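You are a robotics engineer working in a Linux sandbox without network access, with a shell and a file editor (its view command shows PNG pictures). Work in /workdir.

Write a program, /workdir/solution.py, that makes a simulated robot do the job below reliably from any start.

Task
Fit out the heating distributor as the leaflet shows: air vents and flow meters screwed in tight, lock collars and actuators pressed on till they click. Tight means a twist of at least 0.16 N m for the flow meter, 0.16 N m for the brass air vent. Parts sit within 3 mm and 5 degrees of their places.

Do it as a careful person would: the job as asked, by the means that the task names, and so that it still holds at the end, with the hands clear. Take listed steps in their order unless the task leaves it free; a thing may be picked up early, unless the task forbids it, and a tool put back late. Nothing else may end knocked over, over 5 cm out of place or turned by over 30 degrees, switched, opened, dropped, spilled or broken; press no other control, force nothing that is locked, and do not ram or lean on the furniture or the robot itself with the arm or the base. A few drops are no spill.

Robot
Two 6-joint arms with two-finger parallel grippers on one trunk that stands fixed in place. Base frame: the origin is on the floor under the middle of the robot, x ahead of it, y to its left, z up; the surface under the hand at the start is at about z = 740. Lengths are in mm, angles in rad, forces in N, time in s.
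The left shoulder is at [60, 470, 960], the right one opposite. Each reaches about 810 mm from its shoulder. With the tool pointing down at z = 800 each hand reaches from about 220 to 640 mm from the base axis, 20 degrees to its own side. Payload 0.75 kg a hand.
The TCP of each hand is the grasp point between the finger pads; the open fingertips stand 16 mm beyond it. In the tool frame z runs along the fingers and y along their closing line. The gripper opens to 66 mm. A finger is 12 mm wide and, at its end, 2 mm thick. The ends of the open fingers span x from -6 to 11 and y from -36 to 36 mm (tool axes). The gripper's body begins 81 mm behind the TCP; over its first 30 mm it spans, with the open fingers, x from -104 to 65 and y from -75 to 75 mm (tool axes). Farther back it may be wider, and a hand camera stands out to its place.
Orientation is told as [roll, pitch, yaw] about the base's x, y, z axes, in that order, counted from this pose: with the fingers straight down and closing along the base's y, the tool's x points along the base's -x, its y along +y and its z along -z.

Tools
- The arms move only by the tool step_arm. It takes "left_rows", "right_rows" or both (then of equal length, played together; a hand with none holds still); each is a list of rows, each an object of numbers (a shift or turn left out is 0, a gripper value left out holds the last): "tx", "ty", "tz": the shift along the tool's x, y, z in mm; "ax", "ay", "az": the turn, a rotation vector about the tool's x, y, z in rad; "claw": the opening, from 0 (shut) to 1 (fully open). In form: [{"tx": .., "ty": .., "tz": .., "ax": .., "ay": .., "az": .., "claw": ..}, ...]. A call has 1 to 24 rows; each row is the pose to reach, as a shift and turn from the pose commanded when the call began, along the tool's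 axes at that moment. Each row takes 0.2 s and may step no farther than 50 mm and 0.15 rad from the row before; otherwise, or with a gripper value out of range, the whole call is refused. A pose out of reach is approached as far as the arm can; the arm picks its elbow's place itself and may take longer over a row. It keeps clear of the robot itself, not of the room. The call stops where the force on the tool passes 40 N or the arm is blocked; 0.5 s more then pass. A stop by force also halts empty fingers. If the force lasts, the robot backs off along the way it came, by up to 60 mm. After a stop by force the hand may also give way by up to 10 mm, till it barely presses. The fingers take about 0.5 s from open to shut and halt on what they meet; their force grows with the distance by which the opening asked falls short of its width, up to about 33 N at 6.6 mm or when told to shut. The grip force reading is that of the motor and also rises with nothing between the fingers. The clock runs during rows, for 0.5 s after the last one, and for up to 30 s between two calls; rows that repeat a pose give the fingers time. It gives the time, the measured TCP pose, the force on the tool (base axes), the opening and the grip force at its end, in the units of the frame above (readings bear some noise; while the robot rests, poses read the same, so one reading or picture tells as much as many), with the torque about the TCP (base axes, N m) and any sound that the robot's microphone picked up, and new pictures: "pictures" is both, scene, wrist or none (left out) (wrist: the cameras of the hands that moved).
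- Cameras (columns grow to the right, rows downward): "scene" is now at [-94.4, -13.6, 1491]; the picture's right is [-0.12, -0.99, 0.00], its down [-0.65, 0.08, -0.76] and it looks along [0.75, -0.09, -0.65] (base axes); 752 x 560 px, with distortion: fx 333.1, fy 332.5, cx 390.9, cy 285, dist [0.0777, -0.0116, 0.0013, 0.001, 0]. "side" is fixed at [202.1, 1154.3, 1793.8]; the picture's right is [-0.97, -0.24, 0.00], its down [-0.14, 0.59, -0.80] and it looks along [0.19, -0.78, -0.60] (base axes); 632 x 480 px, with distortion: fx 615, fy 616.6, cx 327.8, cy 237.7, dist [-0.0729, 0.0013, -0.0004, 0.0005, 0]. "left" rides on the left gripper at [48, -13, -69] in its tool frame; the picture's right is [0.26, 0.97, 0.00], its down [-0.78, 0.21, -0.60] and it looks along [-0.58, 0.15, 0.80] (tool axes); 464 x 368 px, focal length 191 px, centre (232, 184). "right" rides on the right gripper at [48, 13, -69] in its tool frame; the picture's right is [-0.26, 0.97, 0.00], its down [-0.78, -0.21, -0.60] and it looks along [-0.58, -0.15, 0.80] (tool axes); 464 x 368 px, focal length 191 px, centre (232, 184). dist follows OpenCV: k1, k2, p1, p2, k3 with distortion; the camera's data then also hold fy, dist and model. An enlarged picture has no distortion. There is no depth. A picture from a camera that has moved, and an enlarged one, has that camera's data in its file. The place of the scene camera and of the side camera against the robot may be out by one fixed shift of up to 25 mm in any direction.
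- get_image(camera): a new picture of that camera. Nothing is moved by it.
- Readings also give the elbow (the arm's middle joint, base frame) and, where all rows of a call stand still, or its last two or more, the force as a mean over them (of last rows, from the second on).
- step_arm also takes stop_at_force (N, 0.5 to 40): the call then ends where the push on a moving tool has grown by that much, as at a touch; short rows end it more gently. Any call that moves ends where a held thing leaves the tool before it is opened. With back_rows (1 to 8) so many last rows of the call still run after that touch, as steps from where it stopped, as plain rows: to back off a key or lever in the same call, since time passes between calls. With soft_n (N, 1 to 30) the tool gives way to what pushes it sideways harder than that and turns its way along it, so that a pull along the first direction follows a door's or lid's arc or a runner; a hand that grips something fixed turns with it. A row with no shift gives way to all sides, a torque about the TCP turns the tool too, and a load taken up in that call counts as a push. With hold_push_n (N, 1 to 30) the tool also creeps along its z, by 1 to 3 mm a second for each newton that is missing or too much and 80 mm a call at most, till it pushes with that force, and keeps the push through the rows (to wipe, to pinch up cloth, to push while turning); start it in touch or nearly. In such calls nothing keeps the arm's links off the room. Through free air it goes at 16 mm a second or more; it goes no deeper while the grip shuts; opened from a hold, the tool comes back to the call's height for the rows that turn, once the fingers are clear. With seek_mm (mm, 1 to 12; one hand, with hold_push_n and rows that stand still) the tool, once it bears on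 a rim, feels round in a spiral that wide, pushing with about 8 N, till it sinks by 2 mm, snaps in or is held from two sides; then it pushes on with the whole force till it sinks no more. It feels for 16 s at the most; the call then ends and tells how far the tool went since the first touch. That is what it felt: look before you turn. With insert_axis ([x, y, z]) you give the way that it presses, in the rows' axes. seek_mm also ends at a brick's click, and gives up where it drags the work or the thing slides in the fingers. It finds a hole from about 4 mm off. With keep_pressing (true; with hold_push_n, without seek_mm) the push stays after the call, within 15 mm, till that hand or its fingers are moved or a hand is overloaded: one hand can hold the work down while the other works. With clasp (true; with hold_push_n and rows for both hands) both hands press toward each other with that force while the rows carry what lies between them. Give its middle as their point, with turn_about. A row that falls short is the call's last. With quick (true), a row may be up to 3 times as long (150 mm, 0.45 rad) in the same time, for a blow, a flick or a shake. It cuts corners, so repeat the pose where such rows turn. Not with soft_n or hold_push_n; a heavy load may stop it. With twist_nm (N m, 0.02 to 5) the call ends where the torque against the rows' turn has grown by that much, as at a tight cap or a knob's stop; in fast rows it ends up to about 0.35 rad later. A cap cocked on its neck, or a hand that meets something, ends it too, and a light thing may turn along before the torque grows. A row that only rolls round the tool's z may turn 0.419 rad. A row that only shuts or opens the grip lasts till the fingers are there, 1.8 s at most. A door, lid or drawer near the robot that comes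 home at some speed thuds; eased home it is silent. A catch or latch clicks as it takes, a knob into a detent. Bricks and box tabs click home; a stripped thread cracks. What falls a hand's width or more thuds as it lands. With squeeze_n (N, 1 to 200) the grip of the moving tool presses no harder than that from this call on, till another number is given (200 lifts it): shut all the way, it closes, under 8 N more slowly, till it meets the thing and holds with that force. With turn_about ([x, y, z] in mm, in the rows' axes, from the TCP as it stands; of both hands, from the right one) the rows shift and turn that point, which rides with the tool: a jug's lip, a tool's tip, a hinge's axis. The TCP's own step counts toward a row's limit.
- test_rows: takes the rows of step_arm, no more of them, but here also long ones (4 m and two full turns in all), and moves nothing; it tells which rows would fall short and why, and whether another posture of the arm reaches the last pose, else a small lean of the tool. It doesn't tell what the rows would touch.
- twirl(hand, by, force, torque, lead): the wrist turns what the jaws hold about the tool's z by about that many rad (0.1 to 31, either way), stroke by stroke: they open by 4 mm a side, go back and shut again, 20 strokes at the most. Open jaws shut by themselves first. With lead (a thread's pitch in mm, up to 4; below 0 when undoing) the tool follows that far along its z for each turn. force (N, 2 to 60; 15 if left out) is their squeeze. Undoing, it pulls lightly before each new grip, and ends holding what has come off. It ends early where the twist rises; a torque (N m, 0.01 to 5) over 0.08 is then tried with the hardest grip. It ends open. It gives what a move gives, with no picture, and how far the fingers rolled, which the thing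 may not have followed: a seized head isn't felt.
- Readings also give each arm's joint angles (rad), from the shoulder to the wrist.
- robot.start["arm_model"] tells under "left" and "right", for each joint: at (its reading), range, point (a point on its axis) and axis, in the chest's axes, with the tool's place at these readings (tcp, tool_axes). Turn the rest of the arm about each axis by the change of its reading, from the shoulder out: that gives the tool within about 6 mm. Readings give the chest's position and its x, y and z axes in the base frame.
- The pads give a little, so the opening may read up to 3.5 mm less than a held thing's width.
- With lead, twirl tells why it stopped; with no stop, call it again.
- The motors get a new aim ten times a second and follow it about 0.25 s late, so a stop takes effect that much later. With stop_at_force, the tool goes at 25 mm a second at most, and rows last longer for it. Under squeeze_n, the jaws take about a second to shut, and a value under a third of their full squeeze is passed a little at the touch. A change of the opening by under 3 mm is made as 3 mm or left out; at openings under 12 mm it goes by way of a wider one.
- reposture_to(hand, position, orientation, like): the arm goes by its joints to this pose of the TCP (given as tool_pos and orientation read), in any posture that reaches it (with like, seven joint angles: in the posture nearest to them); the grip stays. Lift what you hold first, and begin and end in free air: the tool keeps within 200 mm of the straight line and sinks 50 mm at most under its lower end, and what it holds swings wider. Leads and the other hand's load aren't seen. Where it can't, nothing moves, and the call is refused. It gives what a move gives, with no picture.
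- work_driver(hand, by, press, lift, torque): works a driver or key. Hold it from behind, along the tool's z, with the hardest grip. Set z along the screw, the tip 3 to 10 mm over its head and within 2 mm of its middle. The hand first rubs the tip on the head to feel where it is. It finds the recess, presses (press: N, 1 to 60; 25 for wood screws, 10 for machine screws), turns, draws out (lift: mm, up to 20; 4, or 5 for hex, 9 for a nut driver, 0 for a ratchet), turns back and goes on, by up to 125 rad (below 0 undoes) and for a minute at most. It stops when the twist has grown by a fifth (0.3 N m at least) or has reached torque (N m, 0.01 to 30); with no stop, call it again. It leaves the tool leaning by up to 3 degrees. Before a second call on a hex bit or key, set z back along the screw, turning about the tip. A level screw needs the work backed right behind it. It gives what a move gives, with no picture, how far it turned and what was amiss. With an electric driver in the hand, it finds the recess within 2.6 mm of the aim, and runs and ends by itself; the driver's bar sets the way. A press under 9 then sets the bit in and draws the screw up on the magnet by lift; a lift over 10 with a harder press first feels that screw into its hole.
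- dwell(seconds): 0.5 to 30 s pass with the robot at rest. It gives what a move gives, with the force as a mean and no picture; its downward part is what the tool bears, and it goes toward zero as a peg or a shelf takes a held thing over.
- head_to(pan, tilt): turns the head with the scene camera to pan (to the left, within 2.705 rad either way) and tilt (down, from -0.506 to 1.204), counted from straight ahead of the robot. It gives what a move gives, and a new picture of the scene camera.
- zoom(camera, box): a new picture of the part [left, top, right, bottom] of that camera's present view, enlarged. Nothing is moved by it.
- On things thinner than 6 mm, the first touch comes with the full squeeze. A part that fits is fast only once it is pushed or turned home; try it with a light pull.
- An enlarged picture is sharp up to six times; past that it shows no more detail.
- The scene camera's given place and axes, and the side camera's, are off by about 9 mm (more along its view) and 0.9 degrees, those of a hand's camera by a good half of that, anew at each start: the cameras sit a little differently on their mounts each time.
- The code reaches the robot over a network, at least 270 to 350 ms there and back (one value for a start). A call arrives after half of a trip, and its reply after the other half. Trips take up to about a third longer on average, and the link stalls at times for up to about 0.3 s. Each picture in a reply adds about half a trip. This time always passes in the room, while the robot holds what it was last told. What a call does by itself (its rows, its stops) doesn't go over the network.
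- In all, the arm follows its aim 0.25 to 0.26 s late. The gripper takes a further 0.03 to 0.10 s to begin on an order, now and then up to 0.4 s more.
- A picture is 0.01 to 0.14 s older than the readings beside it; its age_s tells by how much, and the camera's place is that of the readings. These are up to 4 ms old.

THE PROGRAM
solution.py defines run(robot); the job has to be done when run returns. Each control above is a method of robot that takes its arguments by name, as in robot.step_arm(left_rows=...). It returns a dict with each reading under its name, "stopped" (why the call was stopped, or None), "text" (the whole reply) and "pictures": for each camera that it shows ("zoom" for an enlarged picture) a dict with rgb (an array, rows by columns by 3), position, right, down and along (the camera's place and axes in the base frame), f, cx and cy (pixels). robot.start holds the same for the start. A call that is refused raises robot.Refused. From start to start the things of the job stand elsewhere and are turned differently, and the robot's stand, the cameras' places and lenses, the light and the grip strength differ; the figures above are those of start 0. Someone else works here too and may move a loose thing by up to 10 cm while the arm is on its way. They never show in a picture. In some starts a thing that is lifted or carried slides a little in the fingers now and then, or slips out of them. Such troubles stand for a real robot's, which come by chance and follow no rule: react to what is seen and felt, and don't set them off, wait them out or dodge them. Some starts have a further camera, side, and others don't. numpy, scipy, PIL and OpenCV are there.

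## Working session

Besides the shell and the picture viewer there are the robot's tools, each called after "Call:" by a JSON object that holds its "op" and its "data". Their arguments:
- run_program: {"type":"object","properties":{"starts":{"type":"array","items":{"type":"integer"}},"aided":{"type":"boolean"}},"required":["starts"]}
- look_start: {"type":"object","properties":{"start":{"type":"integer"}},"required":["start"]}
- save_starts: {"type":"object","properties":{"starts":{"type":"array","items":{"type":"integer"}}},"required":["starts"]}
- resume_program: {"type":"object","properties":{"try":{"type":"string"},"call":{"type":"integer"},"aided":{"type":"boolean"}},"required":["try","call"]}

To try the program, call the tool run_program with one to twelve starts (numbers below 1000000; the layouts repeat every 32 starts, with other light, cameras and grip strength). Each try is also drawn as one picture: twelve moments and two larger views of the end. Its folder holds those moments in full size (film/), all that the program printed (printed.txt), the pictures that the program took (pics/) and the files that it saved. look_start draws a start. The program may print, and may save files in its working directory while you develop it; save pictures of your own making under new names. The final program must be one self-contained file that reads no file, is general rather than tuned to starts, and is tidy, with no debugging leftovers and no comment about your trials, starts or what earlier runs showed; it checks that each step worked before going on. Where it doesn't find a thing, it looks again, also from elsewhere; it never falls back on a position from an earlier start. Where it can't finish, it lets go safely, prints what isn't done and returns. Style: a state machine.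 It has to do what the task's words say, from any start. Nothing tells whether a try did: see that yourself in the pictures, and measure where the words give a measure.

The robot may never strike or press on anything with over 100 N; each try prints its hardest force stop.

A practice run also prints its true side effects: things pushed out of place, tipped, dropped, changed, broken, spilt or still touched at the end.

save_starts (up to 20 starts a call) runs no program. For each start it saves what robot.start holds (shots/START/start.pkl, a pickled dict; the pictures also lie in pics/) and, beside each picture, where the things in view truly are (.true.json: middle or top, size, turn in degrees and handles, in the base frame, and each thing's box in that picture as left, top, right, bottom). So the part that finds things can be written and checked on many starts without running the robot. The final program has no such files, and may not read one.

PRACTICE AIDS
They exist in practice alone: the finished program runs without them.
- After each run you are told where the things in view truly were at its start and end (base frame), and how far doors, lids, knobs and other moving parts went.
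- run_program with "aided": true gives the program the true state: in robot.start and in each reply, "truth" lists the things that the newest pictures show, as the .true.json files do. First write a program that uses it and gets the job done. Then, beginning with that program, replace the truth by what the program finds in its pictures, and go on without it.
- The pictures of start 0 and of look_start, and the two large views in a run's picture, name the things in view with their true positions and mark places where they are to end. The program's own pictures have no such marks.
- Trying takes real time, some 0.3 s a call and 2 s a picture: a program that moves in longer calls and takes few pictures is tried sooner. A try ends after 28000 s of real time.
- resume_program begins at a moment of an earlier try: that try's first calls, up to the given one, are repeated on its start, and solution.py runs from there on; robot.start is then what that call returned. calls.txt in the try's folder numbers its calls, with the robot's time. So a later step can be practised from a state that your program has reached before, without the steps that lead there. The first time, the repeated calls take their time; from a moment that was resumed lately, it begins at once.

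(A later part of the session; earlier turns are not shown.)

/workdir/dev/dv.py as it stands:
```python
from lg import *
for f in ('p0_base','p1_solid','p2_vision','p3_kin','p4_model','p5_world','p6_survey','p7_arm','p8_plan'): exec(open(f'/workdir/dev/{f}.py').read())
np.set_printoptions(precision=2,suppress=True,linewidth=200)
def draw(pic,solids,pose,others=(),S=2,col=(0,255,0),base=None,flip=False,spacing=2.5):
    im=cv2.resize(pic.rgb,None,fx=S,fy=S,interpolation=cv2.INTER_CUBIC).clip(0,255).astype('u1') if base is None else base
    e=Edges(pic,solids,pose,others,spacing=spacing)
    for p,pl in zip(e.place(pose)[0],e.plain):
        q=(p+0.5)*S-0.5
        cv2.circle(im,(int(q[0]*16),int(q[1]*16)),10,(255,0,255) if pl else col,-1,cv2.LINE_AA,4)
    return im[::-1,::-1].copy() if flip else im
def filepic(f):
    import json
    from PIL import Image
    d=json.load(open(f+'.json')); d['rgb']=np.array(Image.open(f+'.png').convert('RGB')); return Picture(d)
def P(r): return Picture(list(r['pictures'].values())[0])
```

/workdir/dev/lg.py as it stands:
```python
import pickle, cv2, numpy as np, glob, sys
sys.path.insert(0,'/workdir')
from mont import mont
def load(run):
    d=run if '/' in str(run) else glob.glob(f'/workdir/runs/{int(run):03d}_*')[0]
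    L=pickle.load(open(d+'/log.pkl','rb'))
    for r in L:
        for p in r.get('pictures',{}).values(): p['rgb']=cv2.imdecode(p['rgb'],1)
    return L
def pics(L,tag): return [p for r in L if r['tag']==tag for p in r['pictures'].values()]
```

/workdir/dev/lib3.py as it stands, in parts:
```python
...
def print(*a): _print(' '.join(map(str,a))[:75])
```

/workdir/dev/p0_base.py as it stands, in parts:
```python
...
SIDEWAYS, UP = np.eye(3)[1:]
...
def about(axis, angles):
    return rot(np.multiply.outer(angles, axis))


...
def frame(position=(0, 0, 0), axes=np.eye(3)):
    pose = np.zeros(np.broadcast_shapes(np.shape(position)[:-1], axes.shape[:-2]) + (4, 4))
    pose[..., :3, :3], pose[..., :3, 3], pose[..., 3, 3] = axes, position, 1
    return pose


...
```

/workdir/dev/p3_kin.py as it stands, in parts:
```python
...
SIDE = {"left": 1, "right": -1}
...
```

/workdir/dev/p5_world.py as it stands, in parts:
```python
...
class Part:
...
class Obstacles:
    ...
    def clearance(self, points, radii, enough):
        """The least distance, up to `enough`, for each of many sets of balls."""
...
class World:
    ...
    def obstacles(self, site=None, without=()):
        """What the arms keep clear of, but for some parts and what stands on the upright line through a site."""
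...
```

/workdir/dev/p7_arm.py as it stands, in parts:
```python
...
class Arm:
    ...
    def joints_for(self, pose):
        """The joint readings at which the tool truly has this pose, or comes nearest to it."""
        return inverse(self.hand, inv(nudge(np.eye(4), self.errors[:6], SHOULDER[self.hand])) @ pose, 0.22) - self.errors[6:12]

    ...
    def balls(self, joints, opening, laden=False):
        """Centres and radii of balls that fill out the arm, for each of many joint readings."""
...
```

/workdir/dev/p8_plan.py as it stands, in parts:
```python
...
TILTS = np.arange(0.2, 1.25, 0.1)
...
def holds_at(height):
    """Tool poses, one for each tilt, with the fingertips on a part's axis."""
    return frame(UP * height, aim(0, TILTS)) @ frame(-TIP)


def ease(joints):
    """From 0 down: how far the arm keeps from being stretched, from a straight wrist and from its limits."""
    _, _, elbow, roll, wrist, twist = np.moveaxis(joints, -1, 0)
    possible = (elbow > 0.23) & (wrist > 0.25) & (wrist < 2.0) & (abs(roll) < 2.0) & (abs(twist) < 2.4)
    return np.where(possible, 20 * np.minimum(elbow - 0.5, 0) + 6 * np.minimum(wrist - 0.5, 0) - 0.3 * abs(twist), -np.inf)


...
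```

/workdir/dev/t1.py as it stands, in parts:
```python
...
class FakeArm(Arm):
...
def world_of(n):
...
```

Call:
{"op": "run_program", "data": {"starts": [1,3,7,10], "aided": true}}

```text
start 1: the program ran to its end; ended at 431 s after 237 calls; force stops 0; side effects: none; picture: runs/020_start1/film.png
truly, at the start (base frame, mm): brass air vent middle [540.0, 269.0, 787.0], turned -88.0 degrees; brass air vent middle [542.0, 199.0, 787.0], turned -88.0 degrees; flow meter middle [472.0, 293.0, 788.0], turned -88.0 degrees; flow meter middle [473.0, 233.0, 788.0], turned -88.0 degrees; flow meter middle [475.0, 173.0, 788.0], turned -88.0 degrees; red lock collar middle [399.0, -250.0, 753.0], turned -108.0 degrees; red lock collar middle [477.0, -295.0, 753.0], turned -88.0 degrees; red lock collar middle [387.0, -326.0, 753.0], turned -75.0 degrees; white valve actuator middle [580.0, -190.0, 767.0], turned -94.0 degrees; white valve actuator middle [671.0, -342.0, 767.0], turned -52.0 degrees; white valve actuator middle [535.0, -387.0, 767.0], turned -91.0 degrees; drilled wooden block middle [507.0, 234.0, 751.0], turned -88.0 degrees
truly, at the end (base frame, mm): brass air vent middle [532.0, 298.0, 778.0], turned -173.0 degrees; brass air vent middle [630.0, 200.0, 756.0], turned 12.0 degrees; flow meter middle [485.0, 254.0, 774.0], turned 71.0 degrees; flow meter middle [473.0, 232.0, 788.0], turned -88.0 degrees; flow meter middle [479.0, 122.0, 763.0], turned 156.0 degrees; red lock collar middle [444.0, -271.0, 758.0], turned 26.0 degrees; red lock collar middle [477.0, -295.0, 753.0], turned -88.0 degrees; red lock collar middle [469.0, -356.0, 753.0], turned -91.0 degrees; white valve actuator middle [582.0, -189.0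, 762.0], turned -41.0 degrees; white valve actuator middle [618.0, -372.0, 762.0], turned -96.0 degrees; white valve actuator middle [489.0, -410.0, 767.0], turned -64.0 degrees

start 3: the program ran to its end; ended at 408 s after 235 calls; force stops 0; side effects: none; picture: runs/020_start3/film.png
truly, at the start (base frame, mm): brass air vent middle [486.0, 299.0, 787.0], turned -122.0 degrees; brass air vent middle [449.0, 240.0, 787.0], turned -122.0 degrees; flow meter middle [443.0, 356.0, 788.0], turned -122.0 degrees; flow meter middle [410.0, 306.0, 788.0], turned -122.0 degrees; flow meter middle [378.0, 255.0, 788.0], turned -122.0 degrees; red lock collar middle [409.0, -261.0, 753.0], turned -87.0 degrees; red lock collar middle [463.0, -283.0, 753.0], turned -99.0 degrees; red lock collar middle [509.0, -366.0, 753.0], turned -76.0 degrees; white valve actuator middle [589.0, -198.0, 767.0], turned -86.0 degrees; white valve actuator middle [580.0, -308.0, 767.0], turned -91.0 degrees; white valve actuator middle [668.0, -337.0, 767.0], turned -79.0 degrees; drilled wooden block middle [439.0, 287.0, 751.0], turned -122.0 degrees
truly, at the end (base frame, mm): brass air vent middle [617.0, 116.0, 756.0], turned -54.0 degrees; brass air vent middle [424.0, 267.0, 778.0], turned -149.0 degrees; flow meter middle [246.0, 479.0, 752.0], turned -134.0 degrees; flow meter middle [416.0, 331.0, 799.0], turned -122.0 degrees; flow meter middle [378.0, 255.0, 788.0], turned -122.0 degrees; red lock collar middle [409.0, -261.0, 753.0], turned -87.0 degrees; red lock collar middle [455.0, -285.0, 758.0], turned -115.0 degrees; red lock collar middle [499.0, -363.0, 758.0], turned -120.0 degrees; white valve actuator middle [589.0, -198.0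, 767.0], turned -86.0 degrees; white valve actuator middle [652.0, -300.0, 762.0], turned -84.0 degrees; white valve actuator middle [612.0, -360.0, 762.0], turned -79.0 degrees

start 7: the program ran to its end; ended at 450 s after 245 calls; force stops 0; side effects: none; picture: runs/020_start7/film.png
truly, at the start (base frame, mm): brass air vent middle [483.0, 251.0, 787.0], turned -78.0 degrees; brass air vent middle [498.0, 182.0, 787.0], turned -78.0 degrees; flow meter middle [411.0, 260.0, 788.0], turned -78.0 degrees; flow meter middle [424.0, 202.0, 788.0], turned -78.0 degrees; flow meter middle [437.0, 143.0, 788.0], turned -78.0 degrees; red lock collar middle [429.0, -193.0, 753.0], turned -77.0 degrees; red lock collar middle [481.0, -315.0, 753.0], turned -119.0 degrees; red lock collar middle [461.0, -378.0, 753.0], turned -120.0 degrees; white valve actuator middle [566.0, -274.0, 767.0], turned -109.0 degrees; white valve actuator middle [669.0, -223.0, 767.0], turned -122.0 degrees; white valve actuator middle [639.0, -379.0, 767.0], turned -69.0 degrees; drilled wooden block middle [458.0, 209.0, 751.0], turned -78.0 degrees
truly, at the end (base frame, mm): brass air vent middle [459.0, 261.0, 778.0], turned -80.0 degrees; brass air vent middle [485.0, 206.0, 778.0], turned -114.0 degrees; flow meter middle [410.0, 261.0, 788.0], turned -77.0 degrees; flow meter middle [424.0, 203.0, 788.0], turned -61.0 degrees; flow meter middle [438.0, 144.0, 788.0], turned -91.0 degrees; red lock collar middle [452.0, -169.0, 753.0], turned -31.0 degrees; red lock collar middle [481.0, -315.0, 753.0], turned -119.0 degrees; red lock collar middle [593.0, -518.0, 753.0], turned -88.0 degrees; white valve actuator middle [595.0, -282.0, 767.0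], turned -82.0 degrees; white valve actuator middle [669.0, -223.0, 767.0], turned -122.0 degrees; white valve actuator middle [563.0, -390.0, 762.0], turned -80.0 degrees

start 10: the program ran to its end; ended at 434 s after 240 calls; force stops 0; side effects: none; picture: runs/020_start10/film.png
truly, at the start (base frame, mm): brass air vent middle [604.0, 278.0, 787.0], turned -113.0 degrees; brass air vent middle [576.0, 213.0, 787.0], turned -113.0 degrees; flow meter middle [551.0, 327.0, 788.0], turned -113.0 degrees; flow meter middle [528.0, 272.0, 788.0], turned -113.0 degrees; flow meter middle [504.0, 217.0, 788.0], turned -113.0 degrees; red lock collar middle [569.0, -177.0, 753.0], turned -67.0 degrees; red lock collar middle [525.0, -336.0, 753.0], turned -89.0 degrees; red lock collar middle [344.0, -318.0, 753.0], turned -129.0 degrees; white valve actuator middle [457.0, -177.0, 767.0], turned -125.0 degrees; white valve actuator middle [600.0, -336.0, 767.0], turned -64.0 degrees; white valve actuator middle [667.0, -405.0, 767.0], turned -81.0 degrees; drilled wooden block middle [559.0, 259.0, 751.0], turned -113.0 degrees; leaflet middle [800.0, -89.0, 873.0], turned -90.0 degrees
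truly, at the end (base frame, mm): brass air vent middle [690.0, 129.0, 756.0], turned 123.0 degrees; brass air vent middle [754.0, 262.0, 756.0], turned 21.0 degrees; flow meter middle [558.0, 283.0, 774.0], turned 60.0 degrees; flow meter middle [527.0, 272.0, 788.0], turned -113.0 degrees; flow meter middle [530.0, 202.0, 774.0], turned -121.0 degrees; red lock collar middle [539.0, -207.0, 758.0], turned -10.0 degrees; red lock collar middle [538.0, -336.0, 753.0], turned -127.0 degrees; red lock collar middle [344.0, -318.0, 753.0], turned -129.0 degrees; white valve actuator middle [492.0, -184.0, 767.0], turned -36.0 degrees; white valve actuator middle [600.0, -336.0, 767.0], turned -64.0 degrees; white valve actuator middle [577.0, -420.0, 762.0], turned -85.0 degrees
```

```bash
cd /workdir/dev && cat sh.py; python3 - <<'E'
import pickle,numpy as np,cv2
ims=[]
for s in (1,3,7,10):
    L=pickle.load(open(f'/workdir/runs/020_start{s}/log.pkl','rb'))
    idx=[i for i,r in enumerate(L) if 'drop' in r]
    print(s,idx)
    print([(t['name'][-6:],t['foot_top_z'],t['tilt']) for t in L[idx[-1]+1]['truth']+L[idx[-1]+2]['truth'] if t['tilt']>3])
    d=[i for i in idx if L[i]['drop'][0] in('air vent','flow meter')][-3:]
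    row=[]
    for i in d:
        p=list(L[i]['pictures'].values())[0]; im=cv2.imdecode(p['rgb'],1)[...,::-1]; row.append(cv2.resize(im,(420,320),interpolation=cv2.INTER_AREA))
    ims.append(np.hstack(row))
cv2.imwrite('/workdir/m.png',np.vstack(ims))
E
```

```text
import sys
from lg import *
run=sys.argv[1]; cols=int(sys.argv[2]); scale=float(sys.argv[3])
L=load(run); ims=[];labs=[]
if len(sys.argv)==4:
    for i,r in enumerate(L):
        if r['pictures']: print(i,r['name'],r['tag'],r['args'].get('camera',''),end=' | ')
    sys.exit()
for k in sys.argv[4:]:
    r=L[int(k)]
    for c,p in r['pictures'].items():
        im=p['rgb']; cam=r['args'].get('camera',c)
        if cam in('left','right'): im=im[::-1,::-1].copy()
        im=cv2.resize(im,(int(464*scale),int(464*scale*im.shape[0]/im.shape[1])),interpolation=cv2.INTER_AREA)
        ims.append(im); labs.append(f"{k} {r['tag']}")
mont(ims,'/workdir/m.png',cols,labels=labs)
1 [58, 59, 62, 82, 83, 86, 108, 109, 113, 133, 134, 137, 157, 158, 161, 181, 182, 186, 206, 207, 211, 231, 232, 235]
[('r vent', [758.0, 798.0], 90), ('r vent', [733.0, 779.0], 90), (' meter', [751.0, 797.0], 98), (' meter', [732.0, 795.0], 122), ('collar', [735.0, 780.0], 90), ('tuator', [732.0, 791.0], 90), ('tuator', [737.0, 786.0], 90), ('r vent', [758.0, 798.0], 90), ('r vent', [733.0, 779.0], 90), (' meter', [751.0, 797.0], 98), (' meter', [732.0, 795.0], 122), ('collar', [735.0, 780.0], 90), ('tuator', [732.0, 791.0], 90), ('tuator', [737.0, 786.0], 90)]
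3 [58, 59, 62, 82, 83, 86, 107, 108, 112, 132, 133, 136, 156, 157, 160, 180, 181, 184, 204, 205, 209, 229, 230, 233]
[('r vent', [734.0, 778.0], 90), ('r vent', [756.0, 801.0], 90), (' meter', [733.0, 770.0], 98), ('collar', [736.0, 779.0], 90), ('collar', [733.0, 782.0], 90), ('tuator', [733.0, 791.0], 90), ('tuator', [734.0, 789.0], 90), ('r vent', [734.0, 778.0], 90), ('r vent', [756.0, 801.0], 90), (' meter', [733.0, 770.0], 98), ('collar', [736.0, 779.0], 90), ('collar', [733.0, 782.0], 90), ('tuator', [733.0, 791.0], 90), ('tuator', [734.0, 789.0], 90)]
7 [60, 61, 65, 85, 86, 90, 111, 112, 116, 138, 139, 142, 162, 163, 167, 188, 189, 192, 214, 215, 219, 239, 240, 243]
[('r vent', [756.0, 800.0], 90), ('r vent', [762.0, 795.0], 90), ('collar', [740.0, 766.0], 180), ('tuator', [740.0, 795.0], 180), ('tuator', [736.0, 787.0], 90), ('r vent', [756.0, 800.0], 90), ('r vent', [762.0, 795.0], 90), ('collar', [740.0, 766.0], 180), ('tuator', [740.0, 795.0], 180), ('tuator', [736.0, 787.0], 90)]
10 [58, 59, 63, 83, 84, 87, 108, 109, 113, 133, 134, 137, 157, 158, 161, 182, 183, 187, 208, 209, 212, 233, 234, 238]
[('r vent', [733.0, 779.0], 90), ('r vent', [734.0, 779.0], 90), (' meter', [750.0, 797.0], 98), (' meter', [754.0, 793.0], 98), ('collar', [733.0, 782.0], 90), ('collar', [740.0, 766.0], 180), ('tuator', [740.0, 795.0], 180), ('tuator', [739.0, 784.0], 90), ('r vent', [733.0, 779.0], 90), ('r vent', [734.0, 779.0], 90), (' meter', [750.0, 797.0], 98), (' meter', [754.0, 793.0], 98), ('collar', [733.0, 782.0], 90), ('collar', [740.0, 766.0], 180), ('tuator', [740.0, 795.0], 180), ('tuator', [739.0, 784.0], 90)]
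```

View /workdir/m.png

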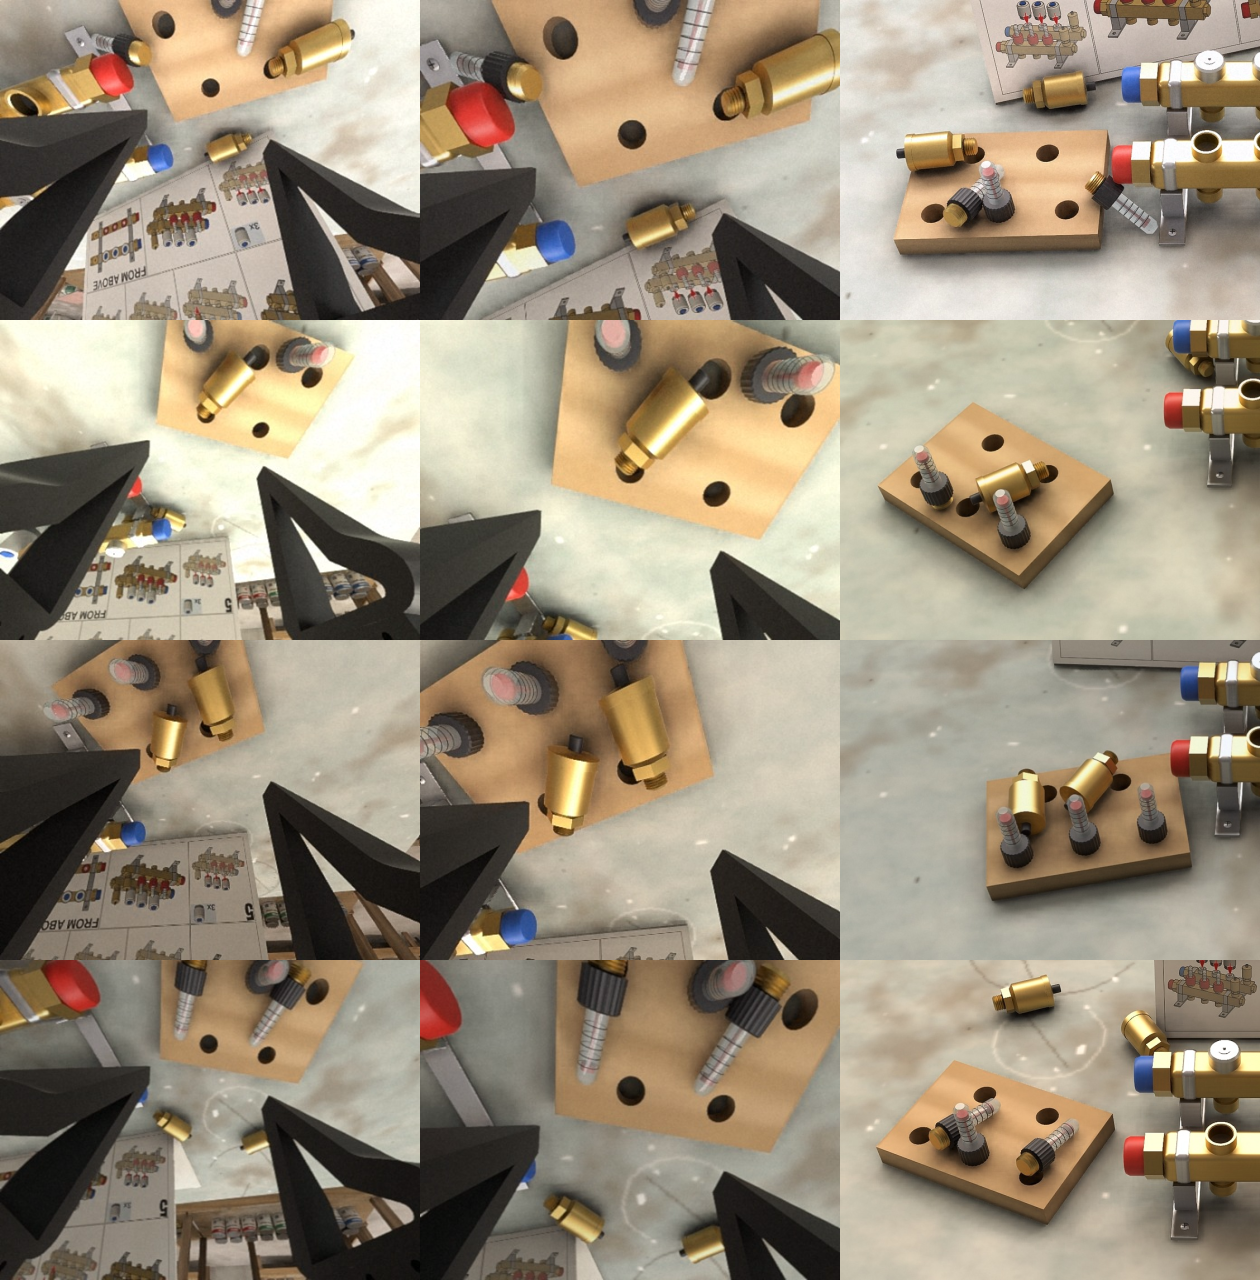

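```bash
cd /workdir/dev && cat t1.py; export OMP_NUM_THREADS=1 OPENBLAS_NUM_THREADS=1; time python3 t1.py 2 11; ls /workdir/shots | tr '\n' ' '
```

```text
from dv import *
import time
class FakeArm(Arm):
    def __init__(s,hand): s.hand=hand; s.errors=np.zeros(18); s.held=None
KEY={'vent':VENT,'meter':METER,'collar':COLLAR,'actuator':ACTUATOR}
def world_of(n):
    L=load(f'/workdir/runs/{13+n//10:03d}_start{n}'); tr=[r['truth'] for r in L if r['tag']=='wide'][0]
    w=World(frame((550,-10,740)) if n not in (2,11) else frame((550,10,740),about(UP,np.pi)))
    R=pickle.load(open(f'/tmp/s5_{n}.pkl','rb')); w.leaflet=level(R['leaflet']) if n!=11 else frame((275.6,-90.7,740),about(UP,np.radians(179)))
    for t in tr:
        for k,kind in KEY.items():
            if k in t['name']: w.loose.append(Part(kind,frame((*t['centre'][:2],t['foot_top_z'][0])),kind in(VENT,METER)))
    v=np.mean([p.foot for p in w.loose if p.kind is VENT],0); m=np.mean([p.foot for p in w.loose if p.kind is METER],0)
    w.block=level(frame((v+m)/2,about(UP,bearing(v-m))))
    return w
def ds(s): return '%s t%.1f h%.0f±%.0f m%.1f'%(s.arm.hand[0],np.arccos(-s.hold[2,2]),np.degrees(s.heading),np.degrees(s.sweep),s.merit) if s else 'NONE'
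if __name__=='__main__':
  arms=[FakeArm(h) for h in SIDE]
  for n in map(int,sys.argv[1:]):
    w=world_of(n); print('start',n)
    for seat in w.seats:
        t0=time.time(); out=[]
        for hop in range(3):
            m=next_move(w,arms,seat)
            if not m: out.append('NO MOVE'); break
            w.loose.remove(m.part)
            put=best_of(put_stances(w,m.stance.arm,m.place,m.stance.hold[None]))
            out.append(f'{m.part.foot[:2].round()} {ds(m.stance)} -> {m.place.rest[:2].round()} {ds(put)}')
            m.part.pose=frame(m.place.rest)
            if m.place is seat: seat.part=m.part; out.append('F '+ds(fastening_stance(w,arms,seat))); m.part.pose=frame(seat.home); break
            w.loose.append(m.part)
        print(' ',seat.kind.name[:5],' | '.join(out),'%.0fs'%(time.time()-t0))
start 2
  air v [ 502. -232.] r t1.0 h-45±0 m7.3 -> [600.  65.] r t1.0 h35±0 m7.2 | [600.  65.] l t0.5 h-35±0 m8.9 -> [500. 132.] l t0.5 h-40±50 m8.6 | F l t0.5 h-40±50 m8.6 5s
  air v [ 493. -302.] r t1.0 h-70±0 m7.3 -> [600.  65.] r t1.0 h35±0 m7.2 | [600.  65.] l t0.5 h-35±0 m8.9 -> [600. 132.] l t0.5 h-30±35 m7.7 | F l t0.5 h-30±50 m7.7 3s
  flow  NO MOVE 1s
  flow  [ 573. -217.] r t0.8 h-20±0 m6.9 -> [600.  10.] r t0.8 h40±20 m5.3 | F r t0.8 h40±20 m5.4 2s
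  flow  [ 565. -276.] r t0.7 h-15±0 m7.6 -> [600. -45.] r t0.7 h40±35 m6.9 | F r t0.7 h40±35 m6.9 1s
  lock  [646. 374.] l t0.6 h20±0 m8.4 -> [600.  65.] l t0.6 h-20±0 m8.7 | F l t0.5 h-30±0 m8.9 2s
  lock  [723. 195.] l t0.7 h-25±0 m8.6 -> [600.  10.] l t0.7 h-40±0 m8.6 | F l t0.7 h-40±0 m8.6 1s
  lock  NO MOVE 9s
  actua [549. 255.] l t0.5 h-55±0 m8.7 -> [500. -45.] l t0.5 h-50±0 m8.9 | F r t0.5 h45±0 m9.0 3s
  actua [477. 314.] l t0.5 h-65±0 m8.5 -> [500.  10.] l t0.5 h-45±0 m9.0 | F l t0.5 h-45±0 m9.0 2s
  actua [558. 164.] l t1.2 h-85±0 m2.6 -> [500.  65.] l t1.2 h-80±0 m2.8 | F l t0.5 h-45±0 m9.0 9s
start 11
  air v [ 525. -221.] r t0.8 h-25±0 m7.8 -> [600.  10.] r t0.8 h40±0 m8.4 | [600.  10.] l t0.7 h-40±0 m8.6 -> [500. 132.] l t0.7 h20±35 m6.9 | F l t0.5 h-40±50 m8.6 6s
  air v [ 531. -291.] r t0.8 h-35±0 m7.8 -> [600.  10.] r t0.8 h40±0 m8.4 | [600.  10.] l t0.7 h-40±0 m8.6 -> [600. 132.] l t0.7 h-65±25 m6.1 | F l t0.5 h-30±50 m7.7 7s
  flow  NO MOVE 3s
  flow  [ 600. -310.] r t0.9 h105±0 m6.1 -> [600.  10.] r t0.9 h50±20 m4.2 | F l t0.7 h-40±20 m5.3 3s
  flow  [ 591. -191.] r t0.7 h-5±0 m7.7 -> [600. -45.] r t0.7 h40±25 m6.3 | F r t0.7 h40±25 m6.3 3s
  lock  [693. 252.] l t0.6 h-20±0 m8.8 -> [600.  65.] l t0.6 h-20±0 m8.7 | F l t0.5 h-30±0 m8.9 1s
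  lock  [726. 388.] l t0.7 h15±0 m8.3 -> [600.  10.] l t0.7 h-40±0 m8.6 | F l t0.7 h-40±0 m8.6 1s
  lock  [678. 325.] l t1.0 h-75±0 m4.1 -> [600. -45.] l t1.0 h-20±0 m3.3 | F r t0.6 h40±0 m8.8 12s
  actua [552. 255.] l t0.5 h-55±0 m8.7 -> [500. -45.] l t0.5 h-50±0 m8.9 | F r t0.5 h45±0 m9.0 2s
  actua [406. 214.] l t0.5 h-80±0 m8.5 -> [500.  10.] l t0.5 h-45±0 m9.0 | F l t0.5 h-45±0 m9.0 2s
  actua [452. 330.] l t0.5 h25±0 m8.5 -> [500.  65.] l t0.5 h-75±0 m8.7 | F l t0.5 h-45±0 m9.0 2s
0 1 10 11 12 13 14 15 16 17 18 19 2 3 4 5 6 7 8 9 
real	1m23.207s
user	1m18.379s
sys	0m4.143s
```

```bash
cd /workdir/dev && cat > t2.py <<'E'
from t1 import *
arms=[FakeArm(h) for h in SIDE]
n=int(sys.argv[1]); k=int(sys.argv[2]); grip=float(sys.argv[3]); spare=float(sys.argv[4])
w=world_of(n)
for s in w.seats[:k]: s.part=Part(s.kind,frame(s.home))
seat=w.seats[k]; ob=w.obstacles(seat.home)
for arm in arms:
    hs=np.arange(-90,30,5) if arm.hand=='left' else np.arange(0,95,5)
    print(arm.hand,'   ',' '.join('%4d'%h for h in hs))
    for t,hold in zip(TILTS,holds_at(grip)):
        poses=frame(seat.home)@frame(axes=about(UP,np.radians(hs)))@hold
        j=arm.joints_for(poses); e=ease(j); room=ob.clearance(*arm.balls(j,seat.kind.width+spare),9)
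        if np.isfinite(e).any(): print('   %.1f  '%t,' '.join(('%3.0f'%r+('*' if x<-2 else ' ')) if np.isfinite(x) else '    ' for r,x in zip(room,e)))
E
export OMP_NUM_THREADS=1 OPENBLAS_NUM_THREADS=1; python3 t2.py 11 2 18.5 12; python3 t2.py 11 2 25 8
```

```text
left      -90  -85  -80  -75  -70  -65  -60  -55  -50  -45  -40  -35  -30  -25  -20  -15  -10   -5    0    5   10   15   20   25
   0.4                                                      -5*  -3*  -2*                                                       
   0.5                        -4*  -5*  -5   -6   -8   -9   -7   -5   -1    2    4    6    7    9*                              
   0.6              -1*  -4   -8  -10   -9   -8   -9  -10   -9   -5   -1    0    4    6    7    9    9    9*                    
   0.7          2*  -2   -8  -11  -11  -11  -12  -13  -12   -8   -6   -2    1    4    6    8    9    9    9    9*               
   0.8    -1*  -1   -3   -8  -14  -14  -14  -13  -14  -13  -11  -10   -3    1    4    6    1    1    3    5    1    4*          
   0.9    -2   -2   -3   -9  -14  -13  -16  -13  -16                       -1   -4   -4   -5   -5    1   -4   -4   -0    8*     
   1.0    -2   -2   -4   -9  -14  -15  -15  -15  -15                            -9   -8  -11   -9   -8  -10   -8   -1    1*     
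   1.1     0   -0   -3  -12  -14  -16  -14  -16                                -15  -10  -16  -10  -11  -14   -8   -6   -6*     
   1.2    -1   -1   -4  -12  -14  -16                                                    -14  -14  -13  -15   -8  -13  -12*     
right        0    5   10   15   20   25   30   35   40   45   50   55   60   65   70   75   80   85   90
   0.9                                      -46* -40* -37* -33* -30*                                   
   1.0                            -47* -35  -28  -24  -23  -23  -24  -23  -19*                         
   1.1                       -51* -38  -31                           -19  -17  -12*                    
   1.2                  -65* -46  -38  -30                           -17  -15   -9  -16*               
left      -90  -85  -80  -75  -70  -65  -60  -55  -50  -45  -40  -35  -30  -25  -20  -15  -10   -5    0    5   10   15   20   25
   0.5                         1*  -1*  -2   -2   -5   -5   -3   -1    1    4    6    9    9*   9*                              
   0.6               1*  -4   -4   -6   -7   -6   -9   -7   -4   -3    1    4    6    9    9    9    9    9*                    
   0.7          2*  -3   -5  -10  -10  -11   -7  -11   -9   -6   -3   -0    4    7    9    9    9    9    9    9*               
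   0.8     3*   1   -4  -10  -11  -11  -12  -12  -13  -11  -11  -10   -3    4    7    9    6    4    7    8    6    7*          
   0.9     3    1   -5  -10  -16  -15  -15  -12  -15                        1    1    1   -2   -2    1    0   -2    3    9*     
   1.0     3    1   -5  -11  -15  -14  -15  -14  -14                            -9   -6   -9   -7   -3   -6   -4    0    7*     
   1.1     2    1   -5  -11  -16  -14  -14  -15                                -12   -9  -16  -10   -8  -11   -8   -3   -2*     
   1.2     1    1   -5  -12  -15  -14  -13                                               -14  -14  -13  -14   -8   -9   -9*     
right        0    5   10   15   20   25   30   35   40   45   50   55   60   65   70   75   80   85   90
   0.9                                      -44* -38* -36* -33* -30*                                   
   1.0                            -44* -33  -26  -21  -20  -20  -22  -22  -19*                         
   1.1                       -47* -37  -28                           -17  -16  -12*                    
   1.2                  -62* -43  -35  -27                           -15  -14   -9  -14*               
```

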